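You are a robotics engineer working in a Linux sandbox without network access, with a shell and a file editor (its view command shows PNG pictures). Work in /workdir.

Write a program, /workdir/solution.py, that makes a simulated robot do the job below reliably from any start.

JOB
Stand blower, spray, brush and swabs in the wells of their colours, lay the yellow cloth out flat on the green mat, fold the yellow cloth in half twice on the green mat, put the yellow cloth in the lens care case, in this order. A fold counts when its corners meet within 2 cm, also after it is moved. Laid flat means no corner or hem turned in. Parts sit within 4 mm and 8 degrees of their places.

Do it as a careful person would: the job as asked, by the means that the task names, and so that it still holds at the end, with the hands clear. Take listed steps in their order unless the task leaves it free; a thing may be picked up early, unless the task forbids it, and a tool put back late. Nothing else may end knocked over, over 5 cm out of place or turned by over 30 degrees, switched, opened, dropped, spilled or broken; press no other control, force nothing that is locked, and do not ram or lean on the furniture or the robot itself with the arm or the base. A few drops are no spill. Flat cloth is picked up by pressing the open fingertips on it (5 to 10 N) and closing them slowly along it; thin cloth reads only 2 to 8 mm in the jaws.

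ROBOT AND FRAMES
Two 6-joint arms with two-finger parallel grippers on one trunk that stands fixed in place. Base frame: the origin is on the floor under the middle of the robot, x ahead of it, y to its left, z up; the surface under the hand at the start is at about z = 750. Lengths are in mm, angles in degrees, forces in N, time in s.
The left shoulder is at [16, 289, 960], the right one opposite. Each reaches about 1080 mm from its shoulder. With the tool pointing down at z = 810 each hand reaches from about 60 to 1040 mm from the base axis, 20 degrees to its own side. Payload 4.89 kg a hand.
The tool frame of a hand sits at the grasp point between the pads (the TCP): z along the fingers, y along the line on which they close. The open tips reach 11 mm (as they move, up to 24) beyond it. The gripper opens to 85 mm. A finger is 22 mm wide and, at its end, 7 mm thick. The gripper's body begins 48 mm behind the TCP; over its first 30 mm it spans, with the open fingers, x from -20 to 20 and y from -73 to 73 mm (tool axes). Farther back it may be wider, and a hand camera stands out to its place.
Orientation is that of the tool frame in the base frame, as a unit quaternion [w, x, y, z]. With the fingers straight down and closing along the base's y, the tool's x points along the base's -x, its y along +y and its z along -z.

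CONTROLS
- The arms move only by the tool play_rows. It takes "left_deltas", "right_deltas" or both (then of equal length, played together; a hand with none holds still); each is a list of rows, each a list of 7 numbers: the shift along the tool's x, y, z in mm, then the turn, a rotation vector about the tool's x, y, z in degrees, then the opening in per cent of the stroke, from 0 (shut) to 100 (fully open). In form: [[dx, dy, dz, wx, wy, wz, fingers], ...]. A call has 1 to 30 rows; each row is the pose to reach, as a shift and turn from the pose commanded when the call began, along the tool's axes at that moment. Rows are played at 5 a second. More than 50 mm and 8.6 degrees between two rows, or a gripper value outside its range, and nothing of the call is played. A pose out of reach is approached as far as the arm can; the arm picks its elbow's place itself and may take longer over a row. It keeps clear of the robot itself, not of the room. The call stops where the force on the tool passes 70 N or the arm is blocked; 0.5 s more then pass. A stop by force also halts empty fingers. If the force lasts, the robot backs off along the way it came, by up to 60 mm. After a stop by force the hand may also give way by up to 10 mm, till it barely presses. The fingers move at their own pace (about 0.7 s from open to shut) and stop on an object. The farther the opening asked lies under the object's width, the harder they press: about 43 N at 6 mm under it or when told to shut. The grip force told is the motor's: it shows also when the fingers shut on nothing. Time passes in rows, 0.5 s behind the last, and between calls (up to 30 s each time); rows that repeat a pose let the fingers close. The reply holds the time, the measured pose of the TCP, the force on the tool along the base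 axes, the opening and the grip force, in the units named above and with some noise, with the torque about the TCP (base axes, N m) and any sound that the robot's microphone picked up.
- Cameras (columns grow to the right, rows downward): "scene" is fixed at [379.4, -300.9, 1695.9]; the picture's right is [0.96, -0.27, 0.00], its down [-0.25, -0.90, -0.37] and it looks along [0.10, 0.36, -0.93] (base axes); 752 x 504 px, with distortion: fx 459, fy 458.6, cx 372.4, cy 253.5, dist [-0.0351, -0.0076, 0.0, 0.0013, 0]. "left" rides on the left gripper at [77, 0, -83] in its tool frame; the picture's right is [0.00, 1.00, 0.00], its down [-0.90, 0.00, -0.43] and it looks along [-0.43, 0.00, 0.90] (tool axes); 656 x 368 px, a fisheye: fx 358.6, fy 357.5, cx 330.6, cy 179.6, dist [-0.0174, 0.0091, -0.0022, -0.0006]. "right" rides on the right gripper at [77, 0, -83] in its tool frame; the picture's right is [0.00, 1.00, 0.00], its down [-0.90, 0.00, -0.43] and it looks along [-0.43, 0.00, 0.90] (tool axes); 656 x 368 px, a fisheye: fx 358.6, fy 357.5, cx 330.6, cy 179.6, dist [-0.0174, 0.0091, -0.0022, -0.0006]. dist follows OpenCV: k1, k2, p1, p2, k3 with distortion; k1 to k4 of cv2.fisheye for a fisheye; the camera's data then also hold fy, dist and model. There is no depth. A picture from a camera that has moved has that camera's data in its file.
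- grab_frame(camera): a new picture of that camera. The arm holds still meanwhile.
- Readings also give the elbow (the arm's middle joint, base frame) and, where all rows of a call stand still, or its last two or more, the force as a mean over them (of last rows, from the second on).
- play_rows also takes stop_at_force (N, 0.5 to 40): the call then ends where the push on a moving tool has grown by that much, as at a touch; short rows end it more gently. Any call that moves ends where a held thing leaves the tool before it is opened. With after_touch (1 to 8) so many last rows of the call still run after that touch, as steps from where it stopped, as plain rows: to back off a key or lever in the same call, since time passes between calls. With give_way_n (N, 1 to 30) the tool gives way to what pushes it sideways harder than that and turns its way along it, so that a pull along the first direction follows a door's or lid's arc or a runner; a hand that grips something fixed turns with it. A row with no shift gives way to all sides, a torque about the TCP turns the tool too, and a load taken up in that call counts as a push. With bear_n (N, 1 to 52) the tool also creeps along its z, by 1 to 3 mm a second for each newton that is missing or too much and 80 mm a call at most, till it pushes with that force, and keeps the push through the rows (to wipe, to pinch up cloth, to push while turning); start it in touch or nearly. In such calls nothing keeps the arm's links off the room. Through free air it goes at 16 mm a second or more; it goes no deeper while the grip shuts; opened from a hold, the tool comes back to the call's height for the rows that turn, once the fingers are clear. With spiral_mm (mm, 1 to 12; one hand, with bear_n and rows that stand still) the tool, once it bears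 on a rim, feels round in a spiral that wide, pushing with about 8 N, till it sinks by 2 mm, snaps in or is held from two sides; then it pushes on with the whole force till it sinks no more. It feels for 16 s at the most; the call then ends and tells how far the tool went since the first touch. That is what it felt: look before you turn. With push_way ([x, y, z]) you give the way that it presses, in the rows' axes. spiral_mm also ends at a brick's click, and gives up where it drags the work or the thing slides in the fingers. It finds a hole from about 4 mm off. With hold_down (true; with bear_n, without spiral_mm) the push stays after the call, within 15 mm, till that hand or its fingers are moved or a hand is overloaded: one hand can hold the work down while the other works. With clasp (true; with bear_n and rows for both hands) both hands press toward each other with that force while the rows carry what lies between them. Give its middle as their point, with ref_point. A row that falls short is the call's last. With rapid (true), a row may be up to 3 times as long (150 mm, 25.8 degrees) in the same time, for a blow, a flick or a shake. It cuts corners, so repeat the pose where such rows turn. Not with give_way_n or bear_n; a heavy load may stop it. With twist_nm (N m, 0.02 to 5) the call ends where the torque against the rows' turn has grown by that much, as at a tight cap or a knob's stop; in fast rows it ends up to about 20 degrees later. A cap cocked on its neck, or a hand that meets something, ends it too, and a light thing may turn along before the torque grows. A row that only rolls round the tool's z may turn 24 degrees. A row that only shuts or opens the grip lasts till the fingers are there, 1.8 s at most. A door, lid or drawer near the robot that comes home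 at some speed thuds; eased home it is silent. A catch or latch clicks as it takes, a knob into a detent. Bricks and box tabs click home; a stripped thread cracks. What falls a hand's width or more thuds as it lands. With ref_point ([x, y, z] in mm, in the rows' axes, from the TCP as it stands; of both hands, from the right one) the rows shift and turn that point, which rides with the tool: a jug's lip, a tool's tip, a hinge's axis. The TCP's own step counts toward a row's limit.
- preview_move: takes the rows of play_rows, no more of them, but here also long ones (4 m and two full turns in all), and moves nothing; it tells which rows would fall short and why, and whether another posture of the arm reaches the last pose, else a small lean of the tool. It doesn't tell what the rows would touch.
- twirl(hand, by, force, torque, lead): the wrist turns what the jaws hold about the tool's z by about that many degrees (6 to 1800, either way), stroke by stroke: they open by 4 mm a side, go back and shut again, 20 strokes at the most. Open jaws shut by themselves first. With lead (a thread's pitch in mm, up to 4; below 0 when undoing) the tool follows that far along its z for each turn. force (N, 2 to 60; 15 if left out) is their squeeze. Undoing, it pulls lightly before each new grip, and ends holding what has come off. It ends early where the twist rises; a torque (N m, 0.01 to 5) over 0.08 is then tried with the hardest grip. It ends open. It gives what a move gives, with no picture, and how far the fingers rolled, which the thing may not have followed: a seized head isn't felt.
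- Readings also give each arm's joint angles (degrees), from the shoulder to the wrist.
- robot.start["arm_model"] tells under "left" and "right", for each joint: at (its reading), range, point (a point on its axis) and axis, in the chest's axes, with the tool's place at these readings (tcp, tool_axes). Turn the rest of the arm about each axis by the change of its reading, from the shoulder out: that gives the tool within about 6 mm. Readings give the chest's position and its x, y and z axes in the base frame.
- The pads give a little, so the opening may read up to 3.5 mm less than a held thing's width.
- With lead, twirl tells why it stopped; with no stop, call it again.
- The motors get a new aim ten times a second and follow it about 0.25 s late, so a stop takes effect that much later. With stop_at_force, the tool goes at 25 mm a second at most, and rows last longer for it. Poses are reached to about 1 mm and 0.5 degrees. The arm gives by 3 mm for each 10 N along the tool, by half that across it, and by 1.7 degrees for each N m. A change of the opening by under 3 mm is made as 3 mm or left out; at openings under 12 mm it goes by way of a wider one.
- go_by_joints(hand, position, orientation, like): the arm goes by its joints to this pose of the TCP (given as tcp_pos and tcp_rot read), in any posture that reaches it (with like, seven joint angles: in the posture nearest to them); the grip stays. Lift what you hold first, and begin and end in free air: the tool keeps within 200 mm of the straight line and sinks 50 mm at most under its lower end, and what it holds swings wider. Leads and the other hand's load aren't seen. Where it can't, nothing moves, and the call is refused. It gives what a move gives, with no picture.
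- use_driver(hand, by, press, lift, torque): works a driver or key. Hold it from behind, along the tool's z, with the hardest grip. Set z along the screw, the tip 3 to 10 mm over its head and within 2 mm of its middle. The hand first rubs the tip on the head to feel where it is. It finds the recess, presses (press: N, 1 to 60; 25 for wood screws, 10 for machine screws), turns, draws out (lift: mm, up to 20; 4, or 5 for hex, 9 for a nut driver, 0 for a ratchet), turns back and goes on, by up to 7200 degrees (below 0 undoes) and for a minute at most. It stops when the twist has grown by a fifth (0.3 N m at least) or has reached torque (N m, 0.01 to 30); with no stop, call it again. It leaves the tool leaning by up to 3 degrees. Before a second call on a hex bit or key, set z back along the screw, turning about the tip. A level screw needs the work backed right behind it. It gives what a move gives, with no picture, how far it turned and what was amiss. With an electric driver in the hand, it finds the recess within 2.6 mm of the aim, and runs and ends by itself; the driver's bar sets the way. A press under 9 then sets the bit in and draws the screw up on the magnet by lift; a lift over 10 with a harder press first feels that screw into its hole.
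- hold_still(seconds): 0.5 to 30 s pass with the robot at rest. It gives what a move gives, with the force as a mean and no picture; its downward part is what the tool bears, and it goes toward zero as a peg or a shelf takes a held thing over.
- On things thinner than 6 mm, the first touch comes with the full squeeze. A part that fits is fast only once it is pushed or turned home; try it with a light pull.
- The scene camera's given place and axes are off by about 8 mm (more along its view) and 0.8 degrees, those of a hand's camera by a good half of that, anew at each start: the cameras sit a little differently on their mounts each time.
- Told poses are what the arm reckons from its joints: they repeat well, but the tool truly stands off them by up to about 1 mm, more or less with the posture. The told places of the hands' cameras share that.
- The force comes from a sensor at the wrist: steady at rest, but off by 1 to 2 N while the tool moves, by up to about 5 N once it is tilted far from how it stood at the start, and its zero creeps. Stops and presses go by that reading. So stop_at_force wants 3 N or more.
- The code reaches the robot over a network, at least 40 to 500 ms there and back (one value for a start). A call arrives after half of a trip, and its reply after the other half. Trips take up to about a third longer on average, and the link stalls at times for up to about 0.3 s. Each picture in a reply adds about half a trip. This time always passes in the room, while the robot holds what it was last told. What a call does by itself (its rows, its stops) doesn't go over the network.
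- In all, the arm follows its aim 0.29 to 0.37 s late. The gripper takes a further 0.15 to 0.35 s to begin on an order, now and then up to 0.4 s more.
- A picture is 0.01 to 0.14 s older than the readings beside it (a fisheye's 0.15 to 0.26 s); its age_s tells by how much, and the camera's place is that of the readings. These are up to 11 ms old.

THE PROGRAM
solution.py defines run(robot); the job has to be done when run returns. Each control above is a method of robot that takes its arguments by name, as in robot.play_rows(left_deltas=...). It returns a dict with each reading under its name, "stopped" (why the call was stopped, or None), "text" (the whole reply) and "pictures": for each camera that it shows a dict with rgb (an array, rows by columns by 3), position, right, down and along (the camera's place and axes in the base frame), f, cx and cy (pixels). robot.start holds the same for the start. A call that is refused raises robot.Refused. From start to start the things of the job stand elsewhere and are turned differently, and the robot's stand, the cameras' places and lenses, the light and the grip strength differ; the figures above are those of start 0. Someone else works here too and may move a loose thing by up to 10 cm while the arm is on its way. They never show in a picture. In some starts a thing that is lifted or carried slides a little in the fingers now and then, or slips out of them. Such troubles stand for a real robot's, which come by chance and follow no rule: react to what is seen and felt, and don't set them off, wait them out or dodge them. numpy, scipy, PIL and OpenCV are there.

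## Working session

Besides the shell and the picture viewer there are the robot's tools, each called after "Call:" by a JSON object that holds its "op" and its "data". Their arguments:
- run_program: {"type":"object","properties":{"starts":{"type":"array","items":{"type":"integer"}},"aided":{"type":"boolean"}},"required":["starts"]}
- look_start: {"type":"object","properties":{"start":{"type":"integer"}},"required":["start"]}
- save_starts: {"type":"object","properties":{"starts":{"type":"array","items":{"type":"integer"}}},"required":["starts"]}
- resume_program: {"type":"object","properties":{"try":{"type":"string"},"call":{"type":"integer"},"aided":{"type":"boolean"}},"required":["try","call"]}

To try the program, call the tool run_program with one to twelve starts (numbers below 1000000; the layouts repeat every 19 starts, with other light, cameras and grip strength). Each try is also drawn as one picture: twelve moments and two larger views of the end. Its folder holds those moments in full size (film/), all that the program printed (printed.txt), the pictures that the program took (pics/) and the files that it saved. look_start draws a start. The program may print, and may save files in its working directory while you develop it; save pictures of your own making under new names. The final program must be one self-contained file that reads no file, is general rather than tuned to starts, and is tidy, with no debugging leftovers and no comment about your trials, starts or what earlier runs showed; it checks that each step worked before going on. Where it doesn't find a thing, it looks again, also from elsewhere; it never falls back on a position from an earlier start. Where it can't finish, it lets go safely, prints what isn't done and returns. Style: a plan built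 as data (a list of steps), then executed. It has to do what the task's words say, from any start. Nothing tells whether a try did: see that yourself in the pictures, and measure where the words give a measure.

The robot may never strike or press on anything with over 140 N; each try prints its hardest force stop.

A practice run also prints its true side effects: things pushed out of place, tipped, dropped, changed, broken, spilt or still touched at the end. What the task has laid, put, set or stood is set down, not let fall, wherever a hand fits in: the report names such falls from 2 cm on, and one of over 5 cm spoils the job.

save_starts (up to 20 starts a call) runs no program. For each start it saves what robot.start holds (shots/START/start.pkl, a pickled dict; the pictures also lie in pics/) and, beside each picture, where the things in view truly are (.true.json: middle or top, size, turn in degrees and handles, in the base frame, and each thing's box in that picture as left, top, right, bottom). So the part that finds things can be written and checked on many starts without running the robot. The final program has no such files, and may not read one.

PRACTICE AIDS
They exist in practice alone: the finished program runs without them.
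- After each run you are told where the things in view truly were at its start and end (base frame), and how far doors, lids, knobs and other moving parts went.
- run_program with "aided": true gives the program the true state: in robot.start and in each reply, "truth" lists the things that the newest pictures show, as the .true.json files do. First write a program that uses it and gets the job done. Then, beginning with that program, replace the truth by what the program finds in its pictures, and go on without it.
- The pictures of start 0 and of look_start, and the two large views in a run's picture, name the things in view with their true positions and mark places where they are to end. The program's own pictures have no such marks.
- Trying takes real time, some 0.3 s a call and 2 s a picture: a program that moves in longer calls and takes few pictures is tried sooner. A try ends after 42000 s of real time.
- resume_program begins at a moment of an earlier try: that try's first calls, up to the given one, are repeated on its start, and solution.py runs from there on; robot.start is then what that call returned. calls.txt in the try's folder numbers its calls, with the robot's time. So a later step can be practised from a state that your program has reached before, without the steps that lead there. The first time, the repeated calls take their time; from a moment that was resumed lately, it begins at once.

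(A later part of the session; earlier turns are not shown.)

```bash
cd /workdir/runs; for s in 171 172 173 175 176 178 179 181 183 184 186 188; do echo == $s; grep -E "TRUE (fold1|rucked|bared|pressed|hem pinched|right pinched|ironed)|ENDS|SIDES|GAPS fold2|HEM " 041_start$s/log.txt | cut -c1-230; done | head -150
```

```text
== 171
[119 299.2|1998] TRUE fold1 [[424, 126, 755], [423, 124, 753], [563, -78, 756], [566, -74, 757]] open 0.53 top 765.0 sides [3.0, 246.0, 5.0, 245.0]
[119 299.2|1998] ENDS [591.25  90.02] [490.67  19.6 ] {'kind': 'B', 'stroke': 12, 'contact': 4, 'lean': 25, 'order': 'both'}
[127 316.2|2067] TRUE rucked [[426, 123, 755], [423, 123, 753], [563, -78, 755], [563, -72, 757]] open 0.53 top 765.0 sides [4.0, 245.0, 6.0, 238.0]
== 172
[121 267.3|1769] TRUE fold1 [[563, -132, 758], [562, -129, 757], [421, 72, 753], [425, 69, 756]] open 0.52 top 764.0 sides [3.0, 246.0, 6.0, 244.0]
[121 267.3|1769] ENDS [590.28  38.71] [491.7 -31. ] {'kind': 'B', 'stroke': 12, 'contact': 4, 'lean': 25, 'order': 'both'}
[129 281.8|1827] TRUE rucked [[561, -131, 758], [562, -129, 757], [421, 72, 754], [426, 67, 756]] open 0.51 top 766.0 sides [2.0, 246.0, 7.0, 240.0]
[132 287.1|1842] HEM [1.92 1.85 1.78 4.97 4.95 4.99]
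[132 287.1|1842] TRUE bared [[561, -131, 758], [562, -129, 757], [421, 72, 754], [426, 67, 756]] open 0.51 top 765.0 sides [2.0, 246.0, 7.0, 240.0]
[135 291.2|1866] TRUE pressed [[561, -131, 758], [562, -129, 757], [421, 72, 754], [426, 67, 755]] open 0.52 top 768.0 sides [2.0, 246.0, 7.0, 240.0]
[140 300.9|1979] TRUE hem pinched [[547, -116, 753], [568, -124, 755], [429, 69, 756], [435, 46, 753]] open 0.46 top 781.0 sides [23.0, 238.0, 24.0, 197.0]
[140 300.9|1979] SIDES False [ 23.  24. 197. 238.] [3.1, 0.0]
[153 328.5|2120] TRUE ironed [[563, -127, 758], [570, -127, 756], [426, 73, 754], [430, 63, 755]] open 0.49 top 770.0 sides [7.0, 246.0, 11.0, 232.0]
[153 328.5|2120] ENDS [591.44  37.66] [491.18 -32.65] {'kind': 'A', 'lean': 25}
[168 357.2|2396] TRUE hem pinched [[558, -110, 753], [567, -109, 753], [439, 64, 753], [442, 54, 754]] open 0.37 top 828.0 sides [9.0, 215.0, 10.0, 201.0]
[168 357.2|2396] SIDES True [  9.  10. 201. 215.] [2.9, 4.0]
[184 382.9|2682] GAPS fold2 [19, 30, 13, 17, 9, 17] [135.61 120.99] 0.96
== 173
[152 389.6|2625] TRUE fold1 [[473, 123, 756], [612, -79, 759], [611, -79, 758], [471, 123, 753]] open 0.52 top 763.0 sides [245.0, 1.0, 246.0, 4.0]
[152 389.6|2625] ENDS [640.47  87.24] [538.41  16.8 ] {'kind': 'B', 'stroke': 12, 'contact': 4, 'lean': 25, 'order': 'both'}
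[160 408.0|2717] TRUE rucked [[474, 121, 759], [607, -76, 758], [611, -79, 759], [471, 123, 753]] open 0.51 top 766.0 sides [238.0, 5.0, 246.0, 7.0]
[163 414.8|2743] HEM [0.42 0.19 0.22 0.48 0.63 0.56]
[163 414.8|2743] TRUE bared [[474, 121, 757], [608, -78, 759], [611, -79, 759], [471, 123, 753]] open 0.52 top 761.0 sides [240.0, 3.0, 246.0, 5.0]
[166 420.0|2769] TRUE pressed [[474, 121, 758], [608, -78, 759], [611, -79, 759], [471, 123, 753]] open 0.52 top 761.0 sides [240.0, 3.0, 246.0, 6.0]
[171 431.8|2916] TRUE hem pinched [[486, 107, 759], [597, -64, 757], [602, -68, 758], [480, 106, 753]] open 0.45 top 787.0 sides [204.0, 6.0, 213.0, 9.0]
[171 431.8|2916] SIDES True [  6.   9. 204. 213.] [2.0, 3.2]
[187 463.2|3186] GAPS fold2 [15, 11, 9, 11, 14, 4] [131.29 127.04] 0.95
== 175
[105 265.5|1834] TRUE fold1 [[374, 175, 753], [377, 174, 755], [515, -31, 754], [512, -29, 753]] open 0.52 top 761.0 sides [4.0, 247.0, 4.0, 246.0]
[105 265.5|1834] ENDS [541.76 136.43] [441.1   67.95] {'kind': 'B', 'stroke': 15, 'contact': 4, 'lean': 25, 'order': 'both'}
[113 283.3|1914] TRUE rucked [[374, 175, 753], [379, 170, 755], [511, -27, 755], [512, -29, 753]] open 0.52 top 766.0 sides [7.0, 237.0, 3.0, 246.0]
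== 176
[101 237.1|1553] TRUE fold1 [[662, -79, 763], [661, -78, 753], [519, 122, 754], [521, 121, 756]] open 0.53 top 763.0 sides [10.0, 245.0, 3.0, 245.0]
[101 237.1|1553] ENDS [689.84  90.94] [587.1   18.74] {'kind': 'B', 'stroke': 15, 'contact': 5, 'lean': 25, 'order': 'both'}
[109 252.6|1615] TRUE rucked [[659, -77, 761], [661, -79, 753], [520, 121, 754], [523, 117, 756]] open 0.51 top 767.0 sides [8.0, 245.0, 5.0, 237.0]
[189 444.5|3052] TRUE fold1 [[664, -81, 756], [662, -73, 756], [524, 124, 757], [522, 120, 757]] open 0.52 top 766.0 sides [8.0, 241.0, 4.0, 246.0]
[189 444.5|3052] ENDS [691.23  88.55] [589.11  17.73] {'kind': 'B', 'stroke': 15, 'contact': 5, 'lean': 25, 'order': 'both'}
[197 460.0|3103] TRUE rucked [[664, -81, 756], [661, -70, 756], [525, 123, 759], [524, 119, 759]] open 0.52 top 768.0 sides [11.0, 236.0, 4.0, 244.0]
== 178
[195 421.9|2644] TRUE fold1 [[425, 76, 755], [564, -130, 755], [561, -128, 754], [423, 76, 753]] open 0.53 top 763.0 sides [249.0, 4.0, 246.0, 3.0]
[195 421.9|2644] ENDS [592.41  39.66] [490.77 -30.74] {'kind': 'B', 'stroke': 9, 'contact': 3, 'lean': 25, 'order': 'both'}
[203 437.3|2719] TRUE rucked [[424, 74, 755], [562, -128, 755], [561, -128, 753], [423, 76, 753]] open 0.53 top 763.0 sides [245.0, 2.0, 246.0, 3.0]
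[206 442.8|2739] HEM [-0.89 -0.7  -0.64 -0.47 -0.56 -0.5 ]
[206 442.8|2739] TRUE bared [[424, 75, 755], [564, -129, 755], [561, -128, 754], [423, 77, 753]] open 0.53 top 762.0 sides [247.0, 3.0, 247.0, 3.0]
[209 447.5|2764] TRUE pressed [[424, 74, 755], [562, -128, 755], [561, -128, 753], [423, 77, 753]] open 0.53 top 762.0 sides [245.0, 2.0, 247.0, 4.0]
[214 457.5|2905] TRUE hem pinched [[446, 69, 756], [556, -113, 756], [561, -121, 755], [443, 80, 753]] open 0.45 top 783.0 sides [213.0, 9.0, 233.0, 12.0]
[214 457.5|2905] SIDES True [  9.  12. 213. 233.] [2.6, 2.3]
[227 486.2|3046] TRUE ironed [[437, 82, 754], [564, -125, 755], [564, -126, 754], [438, 87, 753]] open 0.49 top 771.0 sides [243.0, 1.0, 247.0, 5.0]
[227 486.2|3046] ENDS [595.89  36.86] [492.35 -26.18] {'kind': 'B', 'stroke': 14, 'contact': 4, 'lean': 25, 'order': 'both'}
[235 501.8|3107] TRUE rucked [[438, 80, 753], [562, -123, 755], [564, -126, 754], [438, 87, 753]] open 0.49 top 768.0 sides [238.0, 4.0, 247.0, 7.0]
[238 507.2|3123] HEM [-1.8  -1.69 -1.51 -1.07 -1.22 -1.37]
[238 507.2|3123] TRUE bared [[438, 82, 753], [565, -125, 755], [564, -126, 754], [438, 87, 753]] open 0.49 top 767.0 sides [243.0, 2.0, 247.0, 5.0]
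[241 511.4|3142] TRUE pressed [[438, 82, 753], [565, -125, 755], [564, -126, 754], [438, 87, 753]] open 0.49 top 767.0 sides [243.0, 2.0, 247.0, 5.0]
[246 521.8|3277] TRUE hem pinched [[437, 63, 755], [551, -114, 755], [551, -116, 754], [437, 68, 753]] open 0.46 top 788.0 sides [211.0, 2.0, 216.0, 5.0]
[246 521.8|3277] SIDES True [  2.   5. 211. 216.] [3.3, 2.6]
[262 548.5|3579] GAPS fold2 [3, 69, 73, 72, 76, 7] [164.56 134.26] 0.81
== 179
[132 337.5|2054] TRUE fold1 [[511, -82, 754], [510, -80, 753], [369, 122, 753], [370, 120, 755]] open 0.53 top 762.0 sides [2.0, 246.0, 3.0, 246.0]
[132 337.5|2054] ENDS [539.23  86.76] [437.55  15.8 ] {'kind': 'B', 'stroke': 9, 'contact': 3, 'lean': 32, 'order': 'both'}
[140 356.2|2137] TRUE rucked [[510, -81, 755], [510, -80, 753], [369, 122, 753], [372, 118, 755]] open 0.53 top 763.0 sides [2.0, 246.0, 5.0, 242.0]
[233 582.6|3531] TRUE fold1 [[512, -81, 754], [371, 124, 753], [371, 121, 755], [513, -78, 756]] open 0.53 top 761.0 sides [249.0, 4.0, 244.0, 4.0]
[233 582.6|3531] ENDS [538.4   86.24] [437.69  16.8 ] {'kind': 'B', 'stroke': 9, 'contact': 3, 'lean': 32, 'order': 'both'}
[241 600.6|3617] TRUE rucked [[512, -81, 754], [371, 123, 753], [372, 120, 754], [512, -77, 756]] open 0.52 top 763.0 sides [248.0, 3.0, 242.0, 4.0]
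== 181
[98 226.1|1508] TRUE fold1 [[662, -131, 757], [660, -128, 756], [519, 73, 754], [523, 70, 756]] open 0.53 top 763.0 sides [4.0, 246.0, 5.0, 244.0]
[98 226.1|1508] ENDS [690.94  40.21] [588.76 -31.65] {'kind': 'B', 'stroke': 12, 'contact': 4, 'lean': 32, 'order': 'both'}
[106 242.1|1565] TRUE rucked [[661, -130, 758], [661, -128, 756], [519, 73, 754], [523, 68, 755]] open 0.52 top 764.0 sides [3.0, 246.0, 6.0, 241.0]
[109 247.9|1585] HEM [-0.22 -0.3  -0.21  0.9   1.57  1.49]
[109 247.9|1585] TRUE bared [[661, -130, 758], [661, -128, 757], [519, 73, 754], [524, 68, 755]] open 0.53 top 762.0 sides [2.0, 246.0, 7.0, 241.0]
[112 252.1|1618] TRUE pressed [[661, -130, 758], [661, -128, 757], [519, 73, 754], [524, 68, 755]] open 0.52 top 761.0 sides [2.0, 246.0, 7.0, 241.0]
[117 258.6|1687] TRUE hem pinched [[653, -114, 756], [671, -121, 757], [531, 76, 761], [538, 58, 757]] open 0.47 top 789.0 sides [19.0, 242.0, 20.0, 207.0]
[117 258.6|1687] SIDES True [ 19.  20. 207. 242.] [2.5, 2.2]
[130 286.5|1830] TRUE ironed [[661, -123, 754], [670, -122, 753], [530, 77, 754], [531, 78, 755]] open 0.49 top 771.0 sides [9.0, 243.0, 2.0, 239.0]
[130 286.5|1830] ENDS [691.94  38.36] [588.38 -29.19] {'kind': 'F', 'lean': 25, 'contact': -4}
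[140 309.5|1971] HEM [6.77 6.75 6.86 6.05 6.43 6.67]
[143 313.5|2014] TRUE pressed [[670, -116, 754], [677, -116, 753], [537, 77, 753], [542, 77, 755]] open 0.38 top 828.0 sides [7.0, 238.0, 5.0, 232.0]
[148 319.4|2088] TRUE hem pinched [[655, -107, 753], [665, -107, 753], [539, 68, 753], [544, 66, 755]] open 0.35 top 828.0 sides [10.0, 216.0, 6.0, 206.0]
[148 319.4|2088] SIDES True [  6.  10. 206. 216.] [3.2, 3.2]
[164 346.8|2419] GAPS fold2 [12, 15, 10, 13, 9, 7] [133.   129.98] 0.96
== 183
[94 225.6|1643] TRUE fold1 [[422, 175, 756], [557, -28, 755], [560, -33, 754], [422, 174, 754]] open 0.53 top 762.0 sides [244.0, 6.0, 249.0, 2.0]
[94 225.6|1643] ENDS [591.76 137.85] [489.14  69.34] {'kind': 'B', 'stroke': 12, 'contact': 4, 'lean': 25, 'order': 'right'}
[102 241.4|1715] TRUE rucked [[424, 172, 755], [556, -26, 755], [560, -33, 753], [422, 174, 754]] open 0.52 top 766.0 sides [238.0, 8.0, 249.0, 3.0]
[149 343.1|2400] TRUE fold1 [[424, 178, 756], [559, -29, 755], [560, -32, 753], [421, 174, 755]] open 0.53 top 764.0 sides [247.0, 4.0, 249.0, 5.0]
[149 343.1|2400] ENDS [591.67 139.48] [488.5   69.85] {'kind': 'B', 'stroke': 12, 'contact': 4, 'lean': 25, 'order': 'right'}
[157 360.2|2484] TRUE rucked [[424, 174, 756], [556, -26, 755], [560, -32, 753], [421, 174, 755]] open 0.53 top 766.0 sides [240.0, 7.0, 249.0, 3.0]
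== 184
[134 317.9|2067] TRUE fold1 [[521, 123, 754], [524, 119, 755], [667, -81, 754], [660, -80, 753]] open 0.52 top 761.0 sides [5.0, 246.0, 7.0, 246.0]
[134 317.9|2067] ENDS [689.24  86.65] [589.19  17.74] {'kind': 'B', 'stroke': 15, 'contact': 4, 'lean': 32, 'order': 'both'}
[142 335.2|2148] TRUE rucked [[521, 123, 753], [525, 116, 755], [664, -79, 754], [660, -80, 753]] open 0.52 top 766.0 sides [8.0, 239.0, 4.0, 246.0]
[145 341.8|2172] HEM [1.42 0.91 0.68 0.17 0.07 0.13]
[145 341.8|2172] TRUE bared [[521, 123, 753], [525, 117, 755], [665, -79, 754], [660, -80, 753]] open 0.52 top 762.0 sides [7.0, 241.0, 5.0, 246.0]
[148 346.6|2196] TRUE pressed [[521, 123, 754], [525, 118, 755], [665, -79, 754], [660, -80, 753]] open 0.52 top 763.0 sides [6.0, 242.0, 5.0, 246.0]
[153 357.4|2351] TRUE hem pinched [[528, 102, 753], [533, 98, 755], [654, -67, 754], [648, -68, 753]] open 0.45 top 791.0 sides [7.0, 205.0, 6.0, 208.0]
[153 357.4|2351] SIDES True [  6.   7. 205. 208.] [3.1, 3.1]
[169 386.6|2687] GAPS fold2 [8, 13, 15, 10, 9, 5] [132.   130.86] 0.95
== 186
[158 369.3|2809] TRUE fold1 [[516, -130, 756], [376, 72, 753], [375, 72, 755], [514, -129, 757]] open 0.52 top 767.0 sides [246.0, 2.0, 244.0, 2.0]
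[158 369.3|2809] ENDS [545.01  38.83] [441.88 -31.83] {'kind': 'B', 'stroke': 12, 'contact': 3, 'lean': 25, 'order': 'right'}
[166 384.8|2872] TRUE rucked [[515, -130, 755], [376, 72, 753], [376, 71, 755], [511, -128, 756]] open 0.51 top 767.0 sides [245.0, 2.0, 240.0, 5.0]
== 188
[140 321.2|1967] TRUE fold1 [[574, 73, 763], [710, -129, 754], [711, -128, 753], [590, 73, 764]] open 0.52 top 767.0 sides [244.0, 2.0, 235.0, 16.0]
[140 321.2|1967] ENDS [739.51  36.93] [637.29 -31.55] {'kind': 'B', 'stroke': 18, 'contact': 6, 'lean': 25, 'order': 'both'}
[148 336.9|2036] TRUE rucked [[576, 68, 761], [708, -125, 755], [711, -128, 753], [592, 71, 762]] open 0.51 top 767.0 sides [234.0, 5.0, 232.0, 16.0]
[195 439.2|2804] TRUE fold1 [[572, 71, 763], [713, -127, 755], [714, -132, 753], [576, 71, 762]] open 0.53 top 763.0 sides [243.0, 5.0, 246.0, 4.0]
[195 439.2|2804] ENDS [741.64  36.38] [638.6  -33.55] {'kind': 'B', 'stroke': 18, 'contact': 6, 'lean': 25, 'order': 'both'}
[203 455.1|2883] TRUE rucked [[576, 64, 759], [709, -123, 756], [714, -132, 754], [576, 71, 762]] open 0.5 top 768.0 sides [229.0, 10.0, 246.0, 8.0]
```

```bash
cd /workdir/runs; for r in 038 041 042; do for d in ${r}_start*; do n=$(grep -c SCOOP $d/log.txt 2>/dev/null); if [ "${n:-0}" -gt 0 ]; then echo "== $d"; grep -E "GAPS fold2|SCOOP|REGRIP|GAPS tray|GAPS hang |CREASE|TAUT2" $d/log.txt | cut -c1-150; fi; done; done
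```

```text
== 038_start190
[170 379.6|2114] TAUT2 85.58 91.79 [2.9, 3.2]
[180 399.9|2364] GAPS fold2 [24, 11, 16, 33, 39, 6] [142.86 125.2 ] 0.92
[190 423.2|2424] CREASE [591.47  43.42] [581.27  43.09]
[197 437.4|2545] SCOOP 3.5 [552.28  42.14 756.57]
[200 441.1|2591] GAPS hang [19, 19, 15, 19, 24, 12] 3.5
[212 463.7|2820] GAPS tray [16, 8, 8, 18, 21, 3] [140.25 129.5 ] 0.95
[228 492.7|2964] GAPS tray [15, 8, 9, 18, 21, 3] [140.71 129.85] 0.95
== 038_start191
[196 479.8|2728] TAUT2 85.78 95.24 [4.1, 4.1]
[207 503.7|3012] GAPS fold2 [16, 30, 8, 17, 11, 23] [139.7  127.94] 0.93
[217 529.3|3069] CREASE [585.69   2.22] [581.89   1.58]
[224 545.9|3250] SCOOP 2.0 [553.29  -3.23 756.87]
[234 564.1|3344] CREASE [579.02  -1.38] [574.81  -1.93]
[241 579.3|3479] SCOOP 2.4 [544.07  -5.91 756.77]
[251 597.8|3548] CREASE [565.16  -2.3 ] [559.28  -3.12]
[256 611.5|3685] SCOOP 11.6 [532.53  -6.84 756.47]
[266 629.9|3761] CREASE [556.44  -4.22] [552.75  -4.68]
[273 645.0|3914] SCOOP 3.2 [520.    -8.74 756.37]
[276 649.4|3984] GAPS hang [14, 37, 17, 29, 21, 27] 3.2
[288 672.2|4277] GAPS tray [15, 31, 7, 18, 14, 27] [132.81 145.41] 0.91
[304 705.9|4439] GAPS tray [14, 31, 7, 19, 13, 27] [132.69 145.77] 0.91
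== 038_start193
[281 594.4|3015] TAUT2 86.06 95.33 [3.1, 4.0]
[292 614.5|3250] GAPS fold2 [25, 26, 18, 11, 25, 20] [142.72 125.12] 0.93
[302 636.3|3307] CREASE [740.07  48.87] [735.07  48.43]
[309 649.3|3424] SCOOP 2.3 [706.18  45.89 756.37]
[319 664.6|3490] CREASE [726.48  48.21] [721.52  47.73]
[326 677.0|3615] SCOOP 3.6 [690.67  44.72 756.27]
[329 680.6|3668] GAPS hang [24, 22, 25, 12, 35, 26] 3.6
[343 702.5|3915] GAPS tray [21, 21, 11, 9, 21, 17] [129.83 145.41] 0.93
[361 734.3|4069] GAPS tray [21, 22, 12, 10, 21, 17] [130.71 145.93] 0.93
== 038_start195
[335 765.0|4900] TAUT2 86.92 105.3 [3.6, 3.6]
[346 787.7|5168] GAPS fold2 [5, 9, 12, 9, 13, 16] [133.98 125.33] 0.97
[356 811.7|5214] CREASE [682.09  51.55] [677.55  51.46]
[363 826.0|5345] SCOOP 4.0 [648.56  50.91 756.67]
[366 830.0|5418] GAPS hang [3, 22, 32, 21, 32, 51] 4.0
== 038_start196
[203 489.8|2480] TAUT2 85.04 96.59 [2.7, 3.5]
[213 511.3|2671] GAPS fold2 [17, 8, 3, 9, 17, 7] [129.   130.61] 0.97
[223 537.3|2739] CREASE [730.98  -1.09] [724.98  -1.09]
[230 553.2|2919] SCOOP 3.9 [695.98  -1.09 756.17]
[233 557.4|2968] GAPS hang [23, 20, 9, 9, 22, 15] 3.9
[245 579.6|3166] GAPS tray [11, 6, 3, 8, 11, 4] [134.13 133.86] 0.96
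[261 613.0|3306] GAPS tray [11, 6, 4, 8, 10, 3] [134.61 133.55] 0.96
== 038_start199
[238 583.5|2949] TAUT2 85.93 95.08 [3.3, 3.6]
[249 606.7|3223] GAPS fold2 [24, 34, 17, 17, 22, 22] [143.36 126.62] 0.93
[259 631.0|3286] CREASE [691.63  50.4 ] [686.17  49.61]
[266 646.1|3422] SCOOP 2.3 [657.46  45.45 756.47]
[276 663.7|3487] CREASE [681.27  48.14] [675.39  47.3 ]
[283 679.3|3658] SCOOP 2.6 [644.7   42.91 756.27]
[293 698.2|3777] CREASE [683.15  47.72] [673.93  46.35]
[300 713.9|3943] SCOOP 3.6 [647.23  42.37 756.37]
[303 718.1|4007] GAPS hang [22, 43, 25, 45, 41, 30] 3.6
[315 743.6|4304] GAPS tray [18, 30, 14, 18, 25, 27] [148.69 137.54] 0.86
[331 774.1|4433] GAPS tray [18, 29, 15, 18, 25, 26] [148.93 137.7 ] 0.86
== 038_start200
[209 453.4|2608] TAUT2 86.31 104.67 [3.5, 3.8]
[219 472.8|2827] GAPS fold2 [16, 8, 3, 9, 17, 9] [132.77 126.98] 0.98
[229 494.9|2884] CREASE [684.77   0.92] [678.77   0.92]
[236 508.9|3024] SCOOP 4.5 [649.77   0.92 755.67]
[239 512.6|3074] GAPS hang [21, 21, 18, 5, 24, 21] 4.5
[251 540.7|3397] GAPS tray [28, 26, 11, 4, 18, 15] [133.62 142.96] 0.92
[255 545.6|3412] GAPS tray [28, 26, 11, 4, 18, 15] [133.56 143.1 ] 0.92
== 038_start201
[243 569.7|2970] TAUT2 87.56 90.89 [2.9, 4.4]
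[254 592.9|3253] GAPS fold2 [22, 14, 3, 19, 21, 12] [135.64 125.52] 0.95
[264 617.5|3317] CREASE [590.65  46.41] [585.21  45.83]
[271 632.8|3460] SCOOP 4.8 [556.37  42.8  756.77]
[274 637.0|3511] GAPS hang [31, 15, 8, 43, 38, 12] 4.8
[287 672.1|3914] GAPS tray [17, 11, 7, 10, 15, 7] [133.28 136.56] 0.95
[303 703.4|4054] GAPS tray [16, 11, 7, 9, 14, 8] [133.78 136.89] 0.95
== 038_start206
[236 510.3|3007] TAUT2 84.65 103.53 [2.9, 4.0]
[246 531.0|3238] GAPS fold2 [20, 34, 7, 16, 22, 37] [143.65 126.37] 0.92
[256 553.8|3299] CREASE [745.6    3.44] [739.62   2.72]
[263 566.6|3415] SCOOP 2.4 [710.83  -0.77 755.67]
[273 582.7|3483] CREASE [735.22   0.3 ] [728.29  -0.41]
[280 596.2|3609] SCOOP 3.2 [697.45  -3.55 755.47]
[283 599.7|3660] GAPS hang [21, 28, 21, 21, 31, 30] 3.2
[295 622.0|3912] GAPS tray [19, 24, 12, 14, 23, 25] [146.94 132.9 ] 0.9
[299 626.9|3924] GAPS tray [19, 24, 12, 14, 23, 25] [146.82 132.68] 0.9
== 041_start172
[172 362.3|2464] TAUT2 84.3 94.72 [2.9, 4.0]
[184 382.9|2682] GAPS fold2 [19, 30, 13, 17, 9, 17] [135.61 120.99] 0.96
[194 404.2|2735] CREASE [585.5  -3. ] [578.41  -3.45]
[201 417.0|2859] SCOOP 1.9 [549.47  -5.28 756.27]
[211 431.9|2919] CREASE [571.46  -7.75] [565.76  -7.89]
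[218 444.2|3033] SCOOP 2.9 [534.77  -8.65 756.47]
[228 459.4|3097] CREASE [573.03  -7.26] [565.14  -7.47]
[235 472.8|3205] SCOOP 1.9 [538.15  -8.19 756.47]
[245 487.9|3273] CREASE [562.24  -9.9 ] [557.24  -9.9 ]
[252 500.7|3440] SCOOP 3.1 [524.24  -9.9  756.37]
[255 504.3|3493] GAPS hang [20, 29, 13, 16, 21, 22] 3.1
[269 524.3|3688] GAPS tray [17, 25, 15, 16, 19, 17] [129.78 141.26] 0.94
== 041_start173
[175 438.7|2974] TAUT2 90.59 95.21 [2.0, 3.2]
[187 463.2|3186] GAPS fold2 [15, 11, 9, 11, 14, 4] [131.29 127.04] 0.95
[197 488.7|3236] CREASE [633.98  45.37] [628.09  45.53]
[202 499.4|3338] SCOOP 12.0 [599.1   46.29 756.87]
[212 519.2|3454] CREASE [629.5   44.73] [623.5   44.87]
[219 536.4|3628] SCOOP 3.6 [592.51  45.59 756.87]
[222 540.7|3680] GAPS hang [18, 20, 13, 5, 6, 9] 3.6
== 041_start181
[152 325.7|2177] TAUT2 89.75 108.56 [3.2, 3.2]
[164 346.8|2419] GAPS fold2 [12, 15, 10, 13, 9, 7] [133.   129.98] 0.96
[174 369.2|2477] CREASE [683.64  -5.01] [678.64  -5.01]
[181 382.3|2601] SCOOP 3.6 [649.64  -5.01 756.67]
[184 386.0|2645] GAPS hang [19, 15, 15, 12, 13, 8] 3.6
[196 407.8|2825] GAPS tray [14, 13, 13, 11, 8, 6] [134.84 129.9 ] 0.98
== 041_start184
[157 363.8|2436] TAUT2 87.24 96.91 [3.1, 3.1]
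[169 386.6|2687] GAPS fold2 [8, 13, 15, 10, 9, 5] [132.   130.86] 0.95
[179 410.5|2740] CREASE [683.17  48.57] [678.17  48.57]
[186 425.3|2880] SCOOP 2.1 [649.17  48.57 756.27]
[196 443.0|2952] CREASE [674.18  49.71] [669.18  49.67]
[203 457.8|3094] SCOOP 2.3 [638.18  49.45 755.97]
[213 475.6|3162] CREASE [658.17  50.78] [654.67  50.78]
[220 490.4|3296] SCOOP 2.1 [627.67  50.78 755.97]
[230 507.7|3394] CREASE [646.96  49.27] [644.29  49.38]
[237 521.9|3565] SCOOP 3.6 [611.32  50.71 756.27]
[240 525.9|3624] GAPS hang [16, 21, 16, 12, 10, 5] 3.6
== 042_start209
[330 683.0|4886] TAUT2 97.98 101.55 [2.4, 3.2]
[341 703.9|5087] GAPS fold2 [13, 11, 7, 18, 18, 8] [136.02 128.02] 0.94
[346 714.6|5109] CREASE [578.68  53.03] [574.67  52.95]
[354 729.2|5263] SCOOP 4.3 [545.67  52.33 756.77]
[357 732.9|5329] GAPS hang [18, 19, 10, 10, 17, 14] 4.3
== 042_start213
[177 414.4|3453] TAUT2 88.39 103.32 [2.3, 3.1]
[188 436.0|3763] GAPS fold2 [19, 26, 12, 9, 11, 16] [144.63 124.65] 0.94
[193 447.4|3795] CREASE [540.34 100.24] [534.35 100.  ]
[200 461.3|3921] SCOOP 2.1 [505.38  98.8  755.57]
[208 470.4|4048] REGRIP 2.1
[218 487.8|4149] CREASE [498.42  97.12] [494.91  97.11]
[225 502.4|4326] SCOOP 3.6 [463.91  97.02 757.07]
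[228 506.2|4386] GAPS hang [20, 24, 8, 18, 21, 20] 3.6
[242 528.9|4671] GAPS tray [16, 22, 9, 8, 16, 21] [127.42 146.77] 0.92
[248 540.2|4720] GAPS tray [16, 22, 9, 8, 16, 21] [127.37 146.86] 0.92
== 042_start214
[199 510.9|3628] TAUT2 91.74 106.98 [2.4, 3.1]
[210 535.1|3887] GAPS fold2 [7, 18, 20, 13, 24, 22] [136.75 134.92] 0.92
[215 548.4|3923] CREASE [691.02  52.68] [686.19  52.58]
[222 565.1|4092] SCOOP 1.9 [657.19  51.97 756.97]
[230 576.2|4237] REGRIP 2.9
[240 595.7|4341] CREASE [671.19  53.93] [661.43  53.57]
[247 612.5|4514] SCOOP 3.1 [630.45  52.42 756.77]
[250 616.9|4574] GAPS hang [20, 25, 14, 14, 23, 20] 3.1
[262 641.8|4918] GAPS tray [19, 21, 6, 8, 21, 20] [145.39 129.31] 0.95
[278 672.3|5050] GAPS tray [19, 20, 7, 8, 21, 19] [145.96 129.67] 0.95
== 042_start217
[198 484.0|3741] TAUT2 79.87 96.66 [3.2, 4.1]
[209 508.1|4025] GAPS fold2 [27, 30, 14, 6, 16, 18] [142.52 124.75] 0.93
[214 520.5|4058] CREASE [537.99  47.67] [532.49  46.87]
[221 536.8|4239] SCOOP 2.0 [503.79  42.66 757.17]
[229 546.9|4361] REGRIP 2.3
[239 564.8|4458] CREASE [506.77  50.67] [502.1   49.59]
[246 579.6|4657] SCOOP 2.3 [471.9   42.59 757.07]
[254 589.1|4803] REGRIP 2.9
== 042_start223
[206 502.5|3933] TAUT2 85.88 100.98 [2.8, 3.9]
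[217 523.4|4172] GAPS fold2 [21, 23, 11, 10, 16, 16] [139.61 125.76] 0.95
[222 533.8|4204] CREASE [542.1   -1.88] [538.42  -2.27]
[229 547.0|4348] SCOOP 2.3 [509.59  -5.36 756.27]
[246 569.1|4494] CREASE [532.47  -2.77] [529.4   -3.08]
[253 582.9|4671] SCOOP 1.6 [498.56  -6.19 755.97]
[261 590.7|4777] REGRIP 1.6
[271 606.0|4855] CREASE [524.47  -5.69] [523.65  -5.76]
[278 619.8|4988] SCOOP 0.5 [496.75  -8.04 756.17]
[286 627.6|5083] REGRIP 3.9
[289 631.3|5122] GAPS hang [37, 30, 47, 18, 18, 18] 3.9
== 042_start224
[198 462.8|3732] TAUT2 82.76 101.25 [3.1, 6.5]
[209 486.1|3987] GAPS fold2 [8, 22, 16, 14, 9, 9] [132.05 131.49] 0.95
[214 497.4|4019] CREASE [537.37   0.2 ] [533.14  -0.26]
[221 511.9|4187] SCOOP 4.3 [504.3   -3.39 755.97]
[224 516.0|4232] GAPS hang [14, 15, 17, 2, 10, 8] 4.3
[236 542.6|4499] GAPS tray [8, 13, 15, 7, 10, 4] [131.65 128.99] 0.98
[240 548.7|4518] GAPS tray [8, 13, 15, 7, 10, 4] [131.45 128.77] 0.99
```

```bash
cd /workdir/runs; cat /tmp/crop4.py; ls 041_start184/v17* 041_start184/v18* 041_start184/v2[0-4]* 041_start181/v1[6-8]* 041_start173/v{18,19,20,21}*
```

```text
import sys,pickle,cv2,numpy as np
cols=int(sys.argv[1]); x0,x1,y0,y1=map(int,sys.argv[2].split(',')); z=float(sys.argv[3]); ims=[]
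for f in sys.argv[4:]:
    im=pickle.load(open(f,'rb'))['pic']['rgb'][:,:,::-1][y0:y1,x0:x1]
    im=cv2.resize(im,None,fx=z,fy=z,interpolation=cv2.INTER_CUBIC)
    cv2.putText(im,f.split('start')[-1][:-4],(4,16),0,.5,(255,255,255),2); ims.append(im)
while len(ims)%cols: ims.append(ims[0]*0)
cv2.imwrite('/tmp/m.jpg',np.vstack([np.hstack(ims[i:i+cols]) for i in range(0,len(ims),cols)]),[1,88])
041_start173/v181_right.pkl
041_start173/v186_left.pkl
041_start173/v187_right.pkl
041_start173/v190_right.pkl
041_start173/v192_right.pkl
041_start173/v195_left.pkl
041_start173/v197_left.pkl
041_start173/v203_left.pkl
041_start173/v208_left.pkl
041_start173/v209_right.pkl
041_start173/v212_left.pkl
041_start181/v163_left.pkl
041_start181/v164_right.pkl
041_start181/v167_right.pkl
041_start181/v169_right.pkl
041_start181/v172_left.pkl
041_start181/v174_left.pkl
041_start181/v182_left.pkl
041_start181/v184_left.pkl
041_start181/v186_left.pkl
041_start181/v187_scene.pkl
041_start184/v172_right.pkl
041_start184/v174_right.pkl
041_start184/v177_left.pkl
041_start184/v179_left.pkl
041_start184/v187_left.pkl
041_start184/v204_left.pkl
041_start184/v209_left.pkl
041_start184/v210_right.pkl
041_start184/v213_left.pkl
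041_start184/v221_left.pkl
041_start184/v226_left.pkl
041_start184/v227_right.pkl
041_start184/v230_left.pkl
041_start184/v238_left.pkl
041_start184/v240_left.pkl
041_start184/v242_left.pkl
041_start184/v243_scene.pkl
```

```bash
cd /workdir/runs; python /tmp/crop4.py 3 130,530,80,368 1.5 041_start184/v172_right.pkl 041_start184/v174_right.pkl 041_start184/v179_left.pkl 041_start184/v187_left.pkl 041_start184/v204_left.pkl 041_start184/v238_left.pkl 041_start181/v167_right.pkl 041_start181/v174_left.pkl 041_start181/v182_left.pkl
```

```text
(no output)
```

View /tmp/m.jpg

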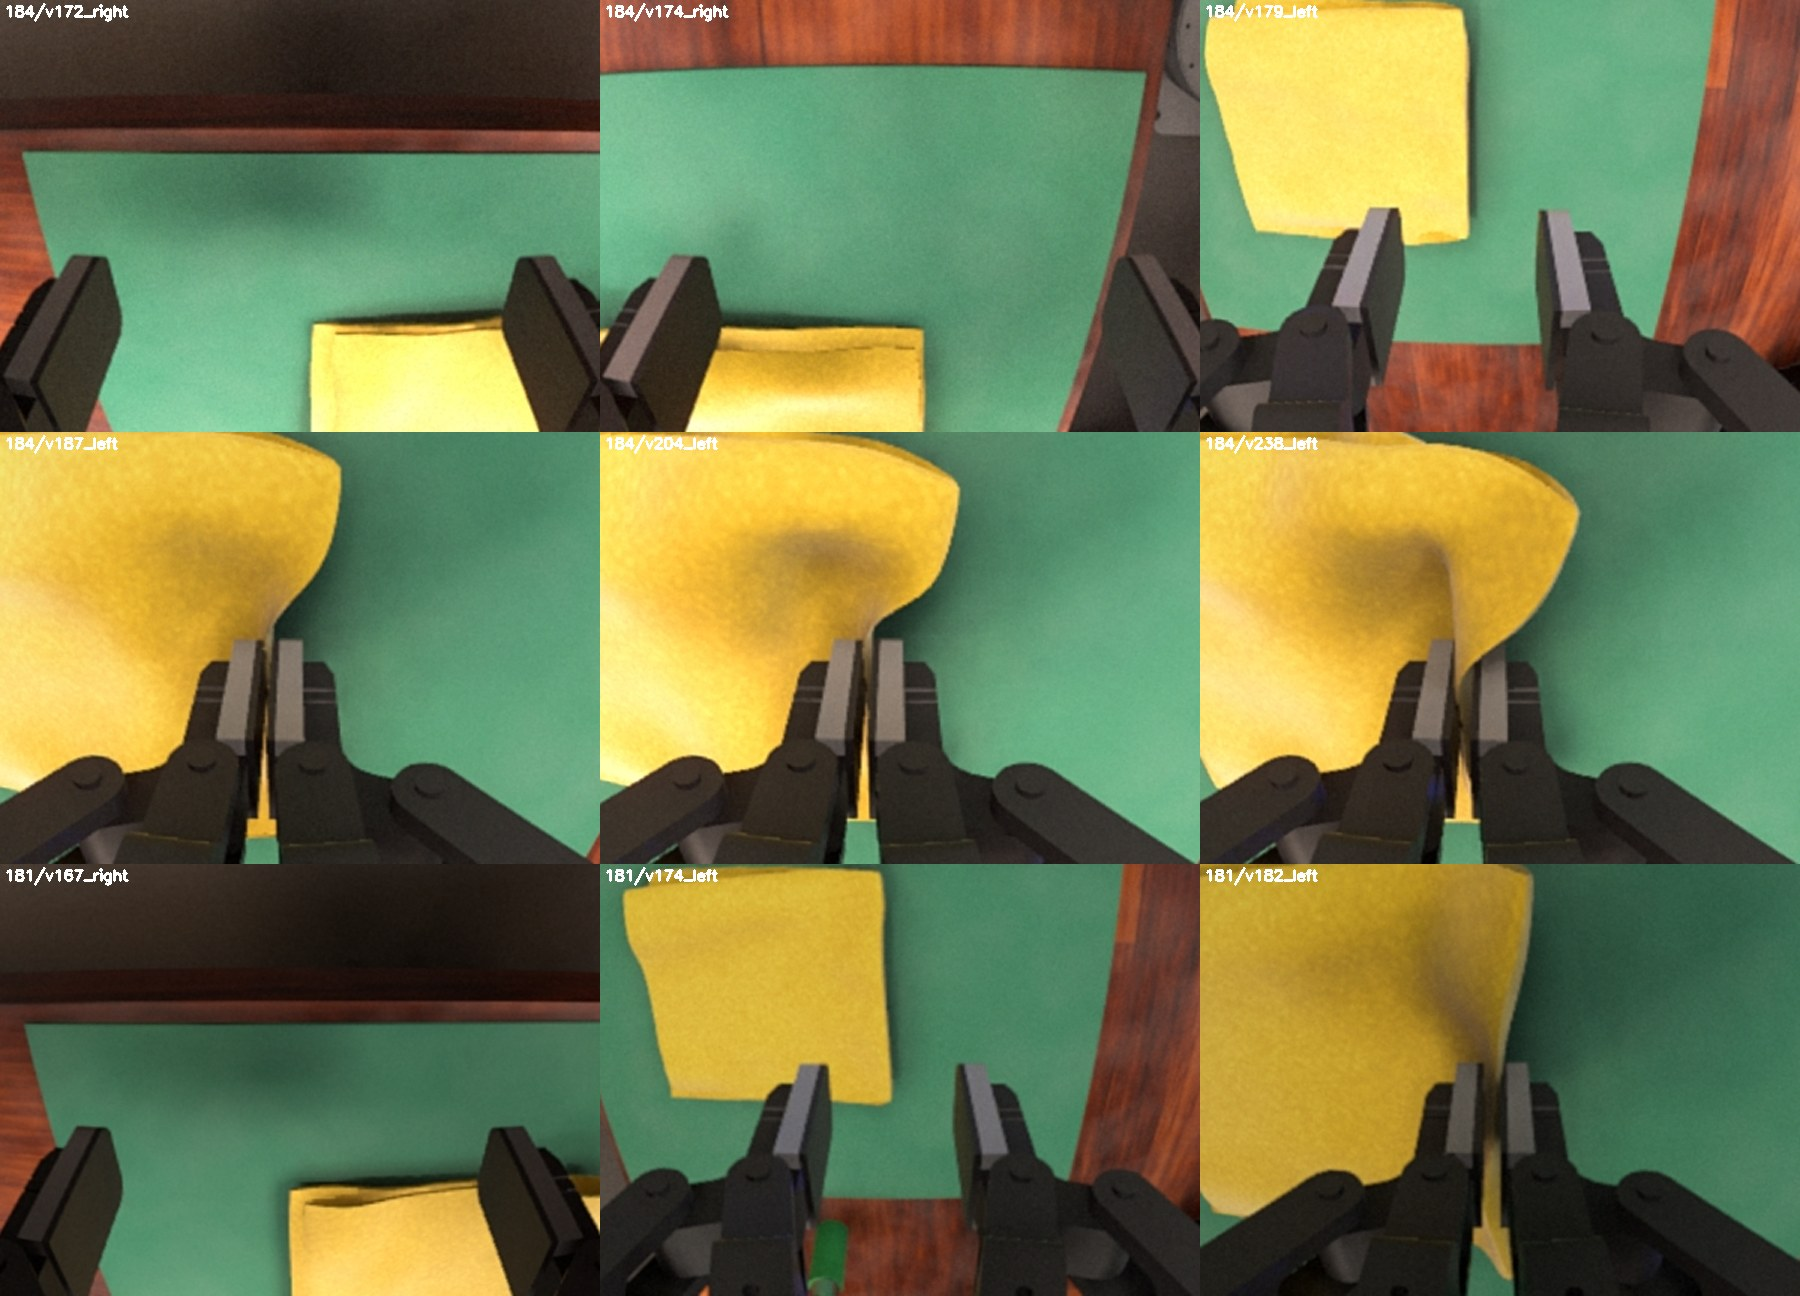

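```bash
cd /workdir; sed -n 1,75p dev/src/20_vision.py; grep -h "ways" runs/0{38,41,42}_start*/log.txt | cut -c1-200 | awk 'NR%3==1' | head -20; cat dev/e26.py | head -60
```

```text
# ---------------------------------------------------------------- colours

# Hue range (0 to 180, may wrap), least saturation, least brightness.
COLOURS = {
    'wood': (170, 15, 45, 30),
    'orange': (5, 18, 120, 70),
    'yellow': (18, 36, 70, 45),
    'green': (40, 88, 70, 25),
    'blue': (98, 120, 80, 35),
    'purple': (128, 165, 70, 30),
}


def is_colour(rgb, name):
    low, high, saturation, brightness = COLOURS[name]
    h, s, v = cv2.split(cv2.cvtColor(rgb, cv2.COLOR_RGB2HSV))
    hue = (h >= low) & (h <= high) if low < high else (h >= low) | (h <= high)
    return hue & (s >= saturation) & (v >= brightness)


def ramp(x, low, high):
    return np.clip((x - low) / (high - low), 0, 1).astype(np.float32)


def likeness(rgb, name):
    """How much each pixel looks like the paint of an item or of its well, 0 to 1."""
    soft = cv2.GaussianBlur(rgb, (0, 0), 0.7)
    r, g, b = np.moveaxis(soft.astype(np.float32) + 4, -1, 0)
    top = np.maximum(np.maximum(r, g), b)
    colourless = ramp((top - np.minimum(np.minimum(r, g), b)) / top, 0.42, 0.25)
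    if name == 'plain':
        return colourless
    if name == 'dark':
        return ramp(r / np.median(r), 0.75, 0.45)
    if name == 'orange':
        hue, wood = (g - b) / np.maximum(r - b, 1), is_colour(soft, 'wood')
        deep = ramp((g - b) / top, 0.15, 0.27) * ramp(g / b / np.percentile(np.append((g / b)[wood], 1.15), 25), 1.3, 1.75)
        glaring = ramp(hue - np.percentile(np.append(hue[wood], 0.22), 25), 0.1, 0.15) * ramp(hue, 0.62, 0.55) * ramp(r, 175, 205)
        return np.maximum(is_colour(soft, name) * deep, glaring * ramp((r - b) / r, 0.3, 0.42))
    if name == 'green':
        return is_colour(soft, name) * ramp(b / g, 0.67, 0.57)
    return is_colour(soft, name).astype(np.float32)


def largest_patch(mask):
    labels, count = ndimage.label(mask)
    return labels == 1 + np.argmax(np.bincount(labels.ravel())[1:]) if count else mask


def climb(score, start, steps):
    """The nearest maximum of a score."""
    start = np.asarray(start, float)
    found = minimize(lambda x: -score(x), start, method='Nelder-Mead',
                     options={'initial_simplex': np.vstack([start, start + np.diag(steps)]),
                              'xatol': 0.03, 'fatol': 1e-4})
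    return found.x, -found.fun


def grid(*ranges):
    """All combinations of (half width, step) offsets."""
    axes = [np.arange(-half, half + step / 2, step) for half, step in ranges]
    return np.stack(np.meshgrid(*axes, indexing='ij'), -1).reshape(-1, len(axes))


# ---------------------------------------------------------------- the mat

MAT_SIZE = np.array([296.0, 320.0])
Spot = namedtuple('Spot', 'middle angle')


def find_mat(views, near, half):
    """The mat, placed by its near, far and right edges; the case may cover its left part."""
    plans = [Plan(view, near, half, MAT_Z, 2.0) for view in views]
[188 418.4|2412] ways [[20.0, -0.0, -90.0], [14.0, -0.0, 90.0], [6.0, 90.0, -90.0], [8.0, 180.0, -90.0], [2.0, 180.0, 90.0]]
[215 524.3|3055] ways [[19.0, 69.0, -90.0], [-1.0, 159.0, -90.0], [-8.0, 159.0, 90.0], [9.0, -111.0, -90.0], [6.0, -111.0, 90.0]]
[300 632.2|3296] ways [[11.0, 94.0, -90.0], [-9.0, 184.0, -90.0], [-3.0, 184.0, 90.0], [14.0, -86.0, 90.0]]
[354 806.9|5205] ways [[22.0, 19.0, -90.0], [15.0, 19.0, 90.0], [4.0, 109.0, -90.0], [6.0, 199.0, -90.0], [1.0, 199.0, 90.0]]
[221 532.3|2726] ways [[3.0, -112.0, -90.0], [12.0, -112.0, 90.0], [0.0, -22.0, -90.0], [7.0, -22.0, 90.0], [13.0, 68.0, -90.0]]
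[257 626.3|3274] ways [[16.0, -31.0, -90.0], [12.0, -31.0, 90.0], [8.0, 59.0, -90.0], [-0.0, 59.0, 90.0], [12.0, 149.0, -90.0], [4.0, 149.0, 90.0]]
[227 490.5|2873] ways [[1.0, 193.0, -90.0], [8.0, 193.0, 90.0], [4.0, -77.0, 90.0], [15.0, 13.0, -90.0], [20.0, 13.0, 90.0]]
[262 612.7|3304] ways [[3.0, -117.0, -90.0], [11.0, -117.0, 90.0], [-0.0, -27.0, -90.0], [7.0, -27.0, 90.0], [13.0, 63.0, -90.0], [16.0, 63.0, 90.0]]
[254 549.5|3289] ways [[8.0, 184.0, -90.0], [2.0, 184.0, 90.0], [-3.0, -86.0, 90.0], [20.0, 4.0, -90.0], [14.0, 4.0, 90.0]]
[192 400.0|2725] ways [[19.0, 69.0, -90.0], [11.0, 159.0, -90.0], [4.0, 159.0, 90.0], [9.0, -111.0, -90.0], [6.0, -111.0, 90.0]]
[195 483.5|3225] ways [[20.0, 0.0, -90.0], [14.0, 0.0, 90.0], [17.0, 90.0, -90.0], [8.0, 180.0, -90.0], [2.0, 180.0, 90.0]]
[172 364.7|2465] ways [[7.0, 193.0, -90.0], [2.0, 193.0, 90.0], [9.0, -77.0, 90.0], [21.0, 13.0, -90.0], [14.0, 13.0, 90.0]]
[177 405.7|2729] ways [[21.0, 18.0, -90.0], [15.0, 18.0, 90.0], [16.0, 108.0, -90.0], [7.0, 198.0, -90.0], [1.0, 198.0, 90.0]]
[344 710.1|5099] ways [[19.0, -1.0, -90.0], [14.0, -1.0, 90.0], [6.0, 89.0, -90.0], [9.0, 179.0, -90.0], [2.0, 179.0, 90.0]]
[228 506.2|4386] ways [[17.0, 93.0, -90.0], [-3.0, 183.0, -90.0], [-9.0, 183.0, 90.0], [8.0, -87.0, 90.0]]
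[250 616.9|4574] ways [[21.0, 18.0, -90.0], [15.0, 18.0, 90.0], [4.0, 108.0, -90.0], [7.0, 198.0, -90.0], [1.0, 198.0, 90.0]]
[220 529.5|4189] ways [[20.0, 51.0, -90.0], [12.0, 51.0, 90.0], [1.0, 141.0, -90.0], [-6.0, 141.0, 90.0], [8.0, -129.0, -90.0], [4.0, -129.0, 90.0]]
[212 492.7|4002] ways [[22.0, 20.0, -90.0], [15.0, 20.0, 90.0], [4.0, 110.0, -90.0], [6.0, -160.0, -90.0], [1.0, -160.0, 90.0]]
def press(rig, grips, force, level=MAT_Z):
    touches = {hand: standing(grip, grip.pos, level) for hand, grip in grips.items()}
    rig.move({hand: [backed(pose, 18), backed(pose, 6)] for hand, pose in touches.items()}, step=15, hold=1)
    rig.move({hand: [rig.aim[hand]] for hand in grips}, hold=5, bear_n=force)
def crease_seen(b, hand, edge, outward):
    rig = b.rig; pose = Pose(at(edge, MAT_Z + 125), heading(outward) - 90, 40.)
    rig.go(hand, *rig.over(hand, pose._replace(pos=pose.pos + at(unit(heading(outward) + 90), 0) * 25), CLEAR_Z), hold=2)
    plan = Plan(rig.view(hand), edge, 50, MAT_Z + 9, 1.0); pts = plan.xy[yellow_patch(plan)] - edge
    side = cross(outward, pts); ahead = np.median([(pts[np.abs(side - t) < 1] @ outward).max() for t in range(-14, 15, 4)])
    note('CREASE', edge, ahead); return edge + outward * ahead
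def rocked(pin, outward, gap, rock):
    """pin: outer tip edge of the inner finger"""
    pose = Pose(None, heading(outward) - 90, float(gap), outward * rock)
    across, along = at(outward * unit(rock)[0], unit(rock)[1]), rotation(pose).apply([0, 0, 1])
    return pose._replace(pos=pin + across * (gap / 2 + 7) - along * tip_reach(gap))
def scoop(b, edge, outward, inside, stages, force=6):
    rig, hand = b.rig, 'left'
    first = rocked(at(edge - outward * (inside + 7), MAT_Z + 7), outward, *stages[0][0])
    rig.go(hand, backed(first, 25), backed(first, 5), step=20, hold=1)
    rig.go(hand, rig.aim[hand], hold=5, bear_n=force); spy(rig, hand)
    pin = at(edge - outward * (inside + 7), MAT_Z + 7 + rig.aim[hand].pos[2] - first.pos[2]); note('PIN', pin)
    for stage in stages[1:]:
        rig.go(hand, *[rocked(pin, outward, *s) for s in stage], hold=1, bear_n=force); spy(rig, hand); ct('stage')
    rig.go(hand, rig.changed(hand, 10), hold=2); note('PINCH', rig.width(hand)); spy(rig, hand)
def hang_and_lay(b, outward, flip=False, lean=0):
    rig, hand = b.rig, 'left'; begin, b.busy = rig.aim[hand]._replace(lean=(0., 0.)), hand
    rig.go(hand, *[standing(begin, begin.pos[:2] - outward * back, MAT_Z + rise) for back, rise in ((5, 35), (30, 90), (45, 150))], step=20, hold=2)
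    spy(rig, hand); rig.view('scene'); note('GAPS hang', gaps(ct('hang')), rig.width(hand))
    if rig.width(hand) < V['least']: return
    way = wrap(b.case.angle + 90); roll = 90 if flip else -90
    wall = on_case(b.case, TRAY_MIDDLE) - unit(way) * TRAY_SIZE[0] / 2
    path = [standing(Pose(None, wrap(way + roll, -30), 0.0, -unit(way) * lean * share), wall + unit(way) * ahead, CASE_FLOOR_Z + rise)
            for ahead, rise, share in ((-26, 150, 0), (-26, 104, 0), (0, 102, 0), (30, 96, .3), (55, 78, .6), (72, 55, 1), (90, 32, 1), (148, 14, 1))]
    rig.go(hand, path[0], step=25, hold=2); rig.go(hand, *path[1:4], step=12); spy(rig, hand); ct('comb')
    rig.go(hand, *path[4:], step=12, hold=1); spy(rig, hand); note('GAPS laid', gaps(ct('laid')), rig.force(hand), rig.width(hand)); b.busy = None
    release(rig, [hand], 16, CASE_FLOOR_Z, 8); check_packed(b)
def trailer(hold, course, tray, way):
    """places and headings of the hold"""
    line, path = unit(way), []
    middle = hold - unit(course) * 55
    while (hold - tray) @ line < 50 and len(path) < 90:
        goal = tray + line * ((hold - tray) @ line + 45)
        hold = hold + 8 * unit(course + np.clip(wrap(heading(goal - hold) - course), -60, 60))
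        course = wrap(heading(hold - middle), course); middle = hold - unit(course) * 55
        path.append((hold, course))
    return path
def t_drag(b, edge, outward):
    rig, hand = b.rig, 'left'; course = heading(outward)
    grip = Pose(at(edge - outward * (V['fold_in'] + 10), CLEAR_Z), course, 40., -outward * 25)
    rig.go(hand, backed(standing(grip, grip.pos, MAT_Z), 70))
    press(rig, {hand: grip}, 7, MAT_Z + 4); ok = shut_on_cloth(rig, [hand], 7); spy(rig, hand); rig.view('scene'); ct('pinched')
    if not ok: return
    tray, way = on_case(b.case, TRAY_MIDDLE), wrap(b.case.angle + 90); b.busy = hand
    path = trailer(tip_of(rig.aim[hand])[:2], course, tray, way); note('PATH', [(np.round(p).tolist(), round(c)) for p, c in path[::4]])
    poses = [standing(Pose(None, c, 0., -unit(c) * 25), p, MAT_Z + np.interp((p - tray) @ unit(way) + 97, [-70, -25, 50, 120], [16, 37, 37, 14])) for p, c in path]
    third = len(poses) // 3
    for part in (poses[:third:2], poses[third:2 * third:2], poses[2 * third:-1:2] + poses[-1:]):
        rig.go(hand, *part, step=18); spy(rig, hand); note('GAPS drag', gaps(ct('drag')), rig.width(hand))
    b.busy = None; release(rig, [hand], 36, CASE_FLOOR_Z, 8); check_packed(b)
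def run(robot):
```

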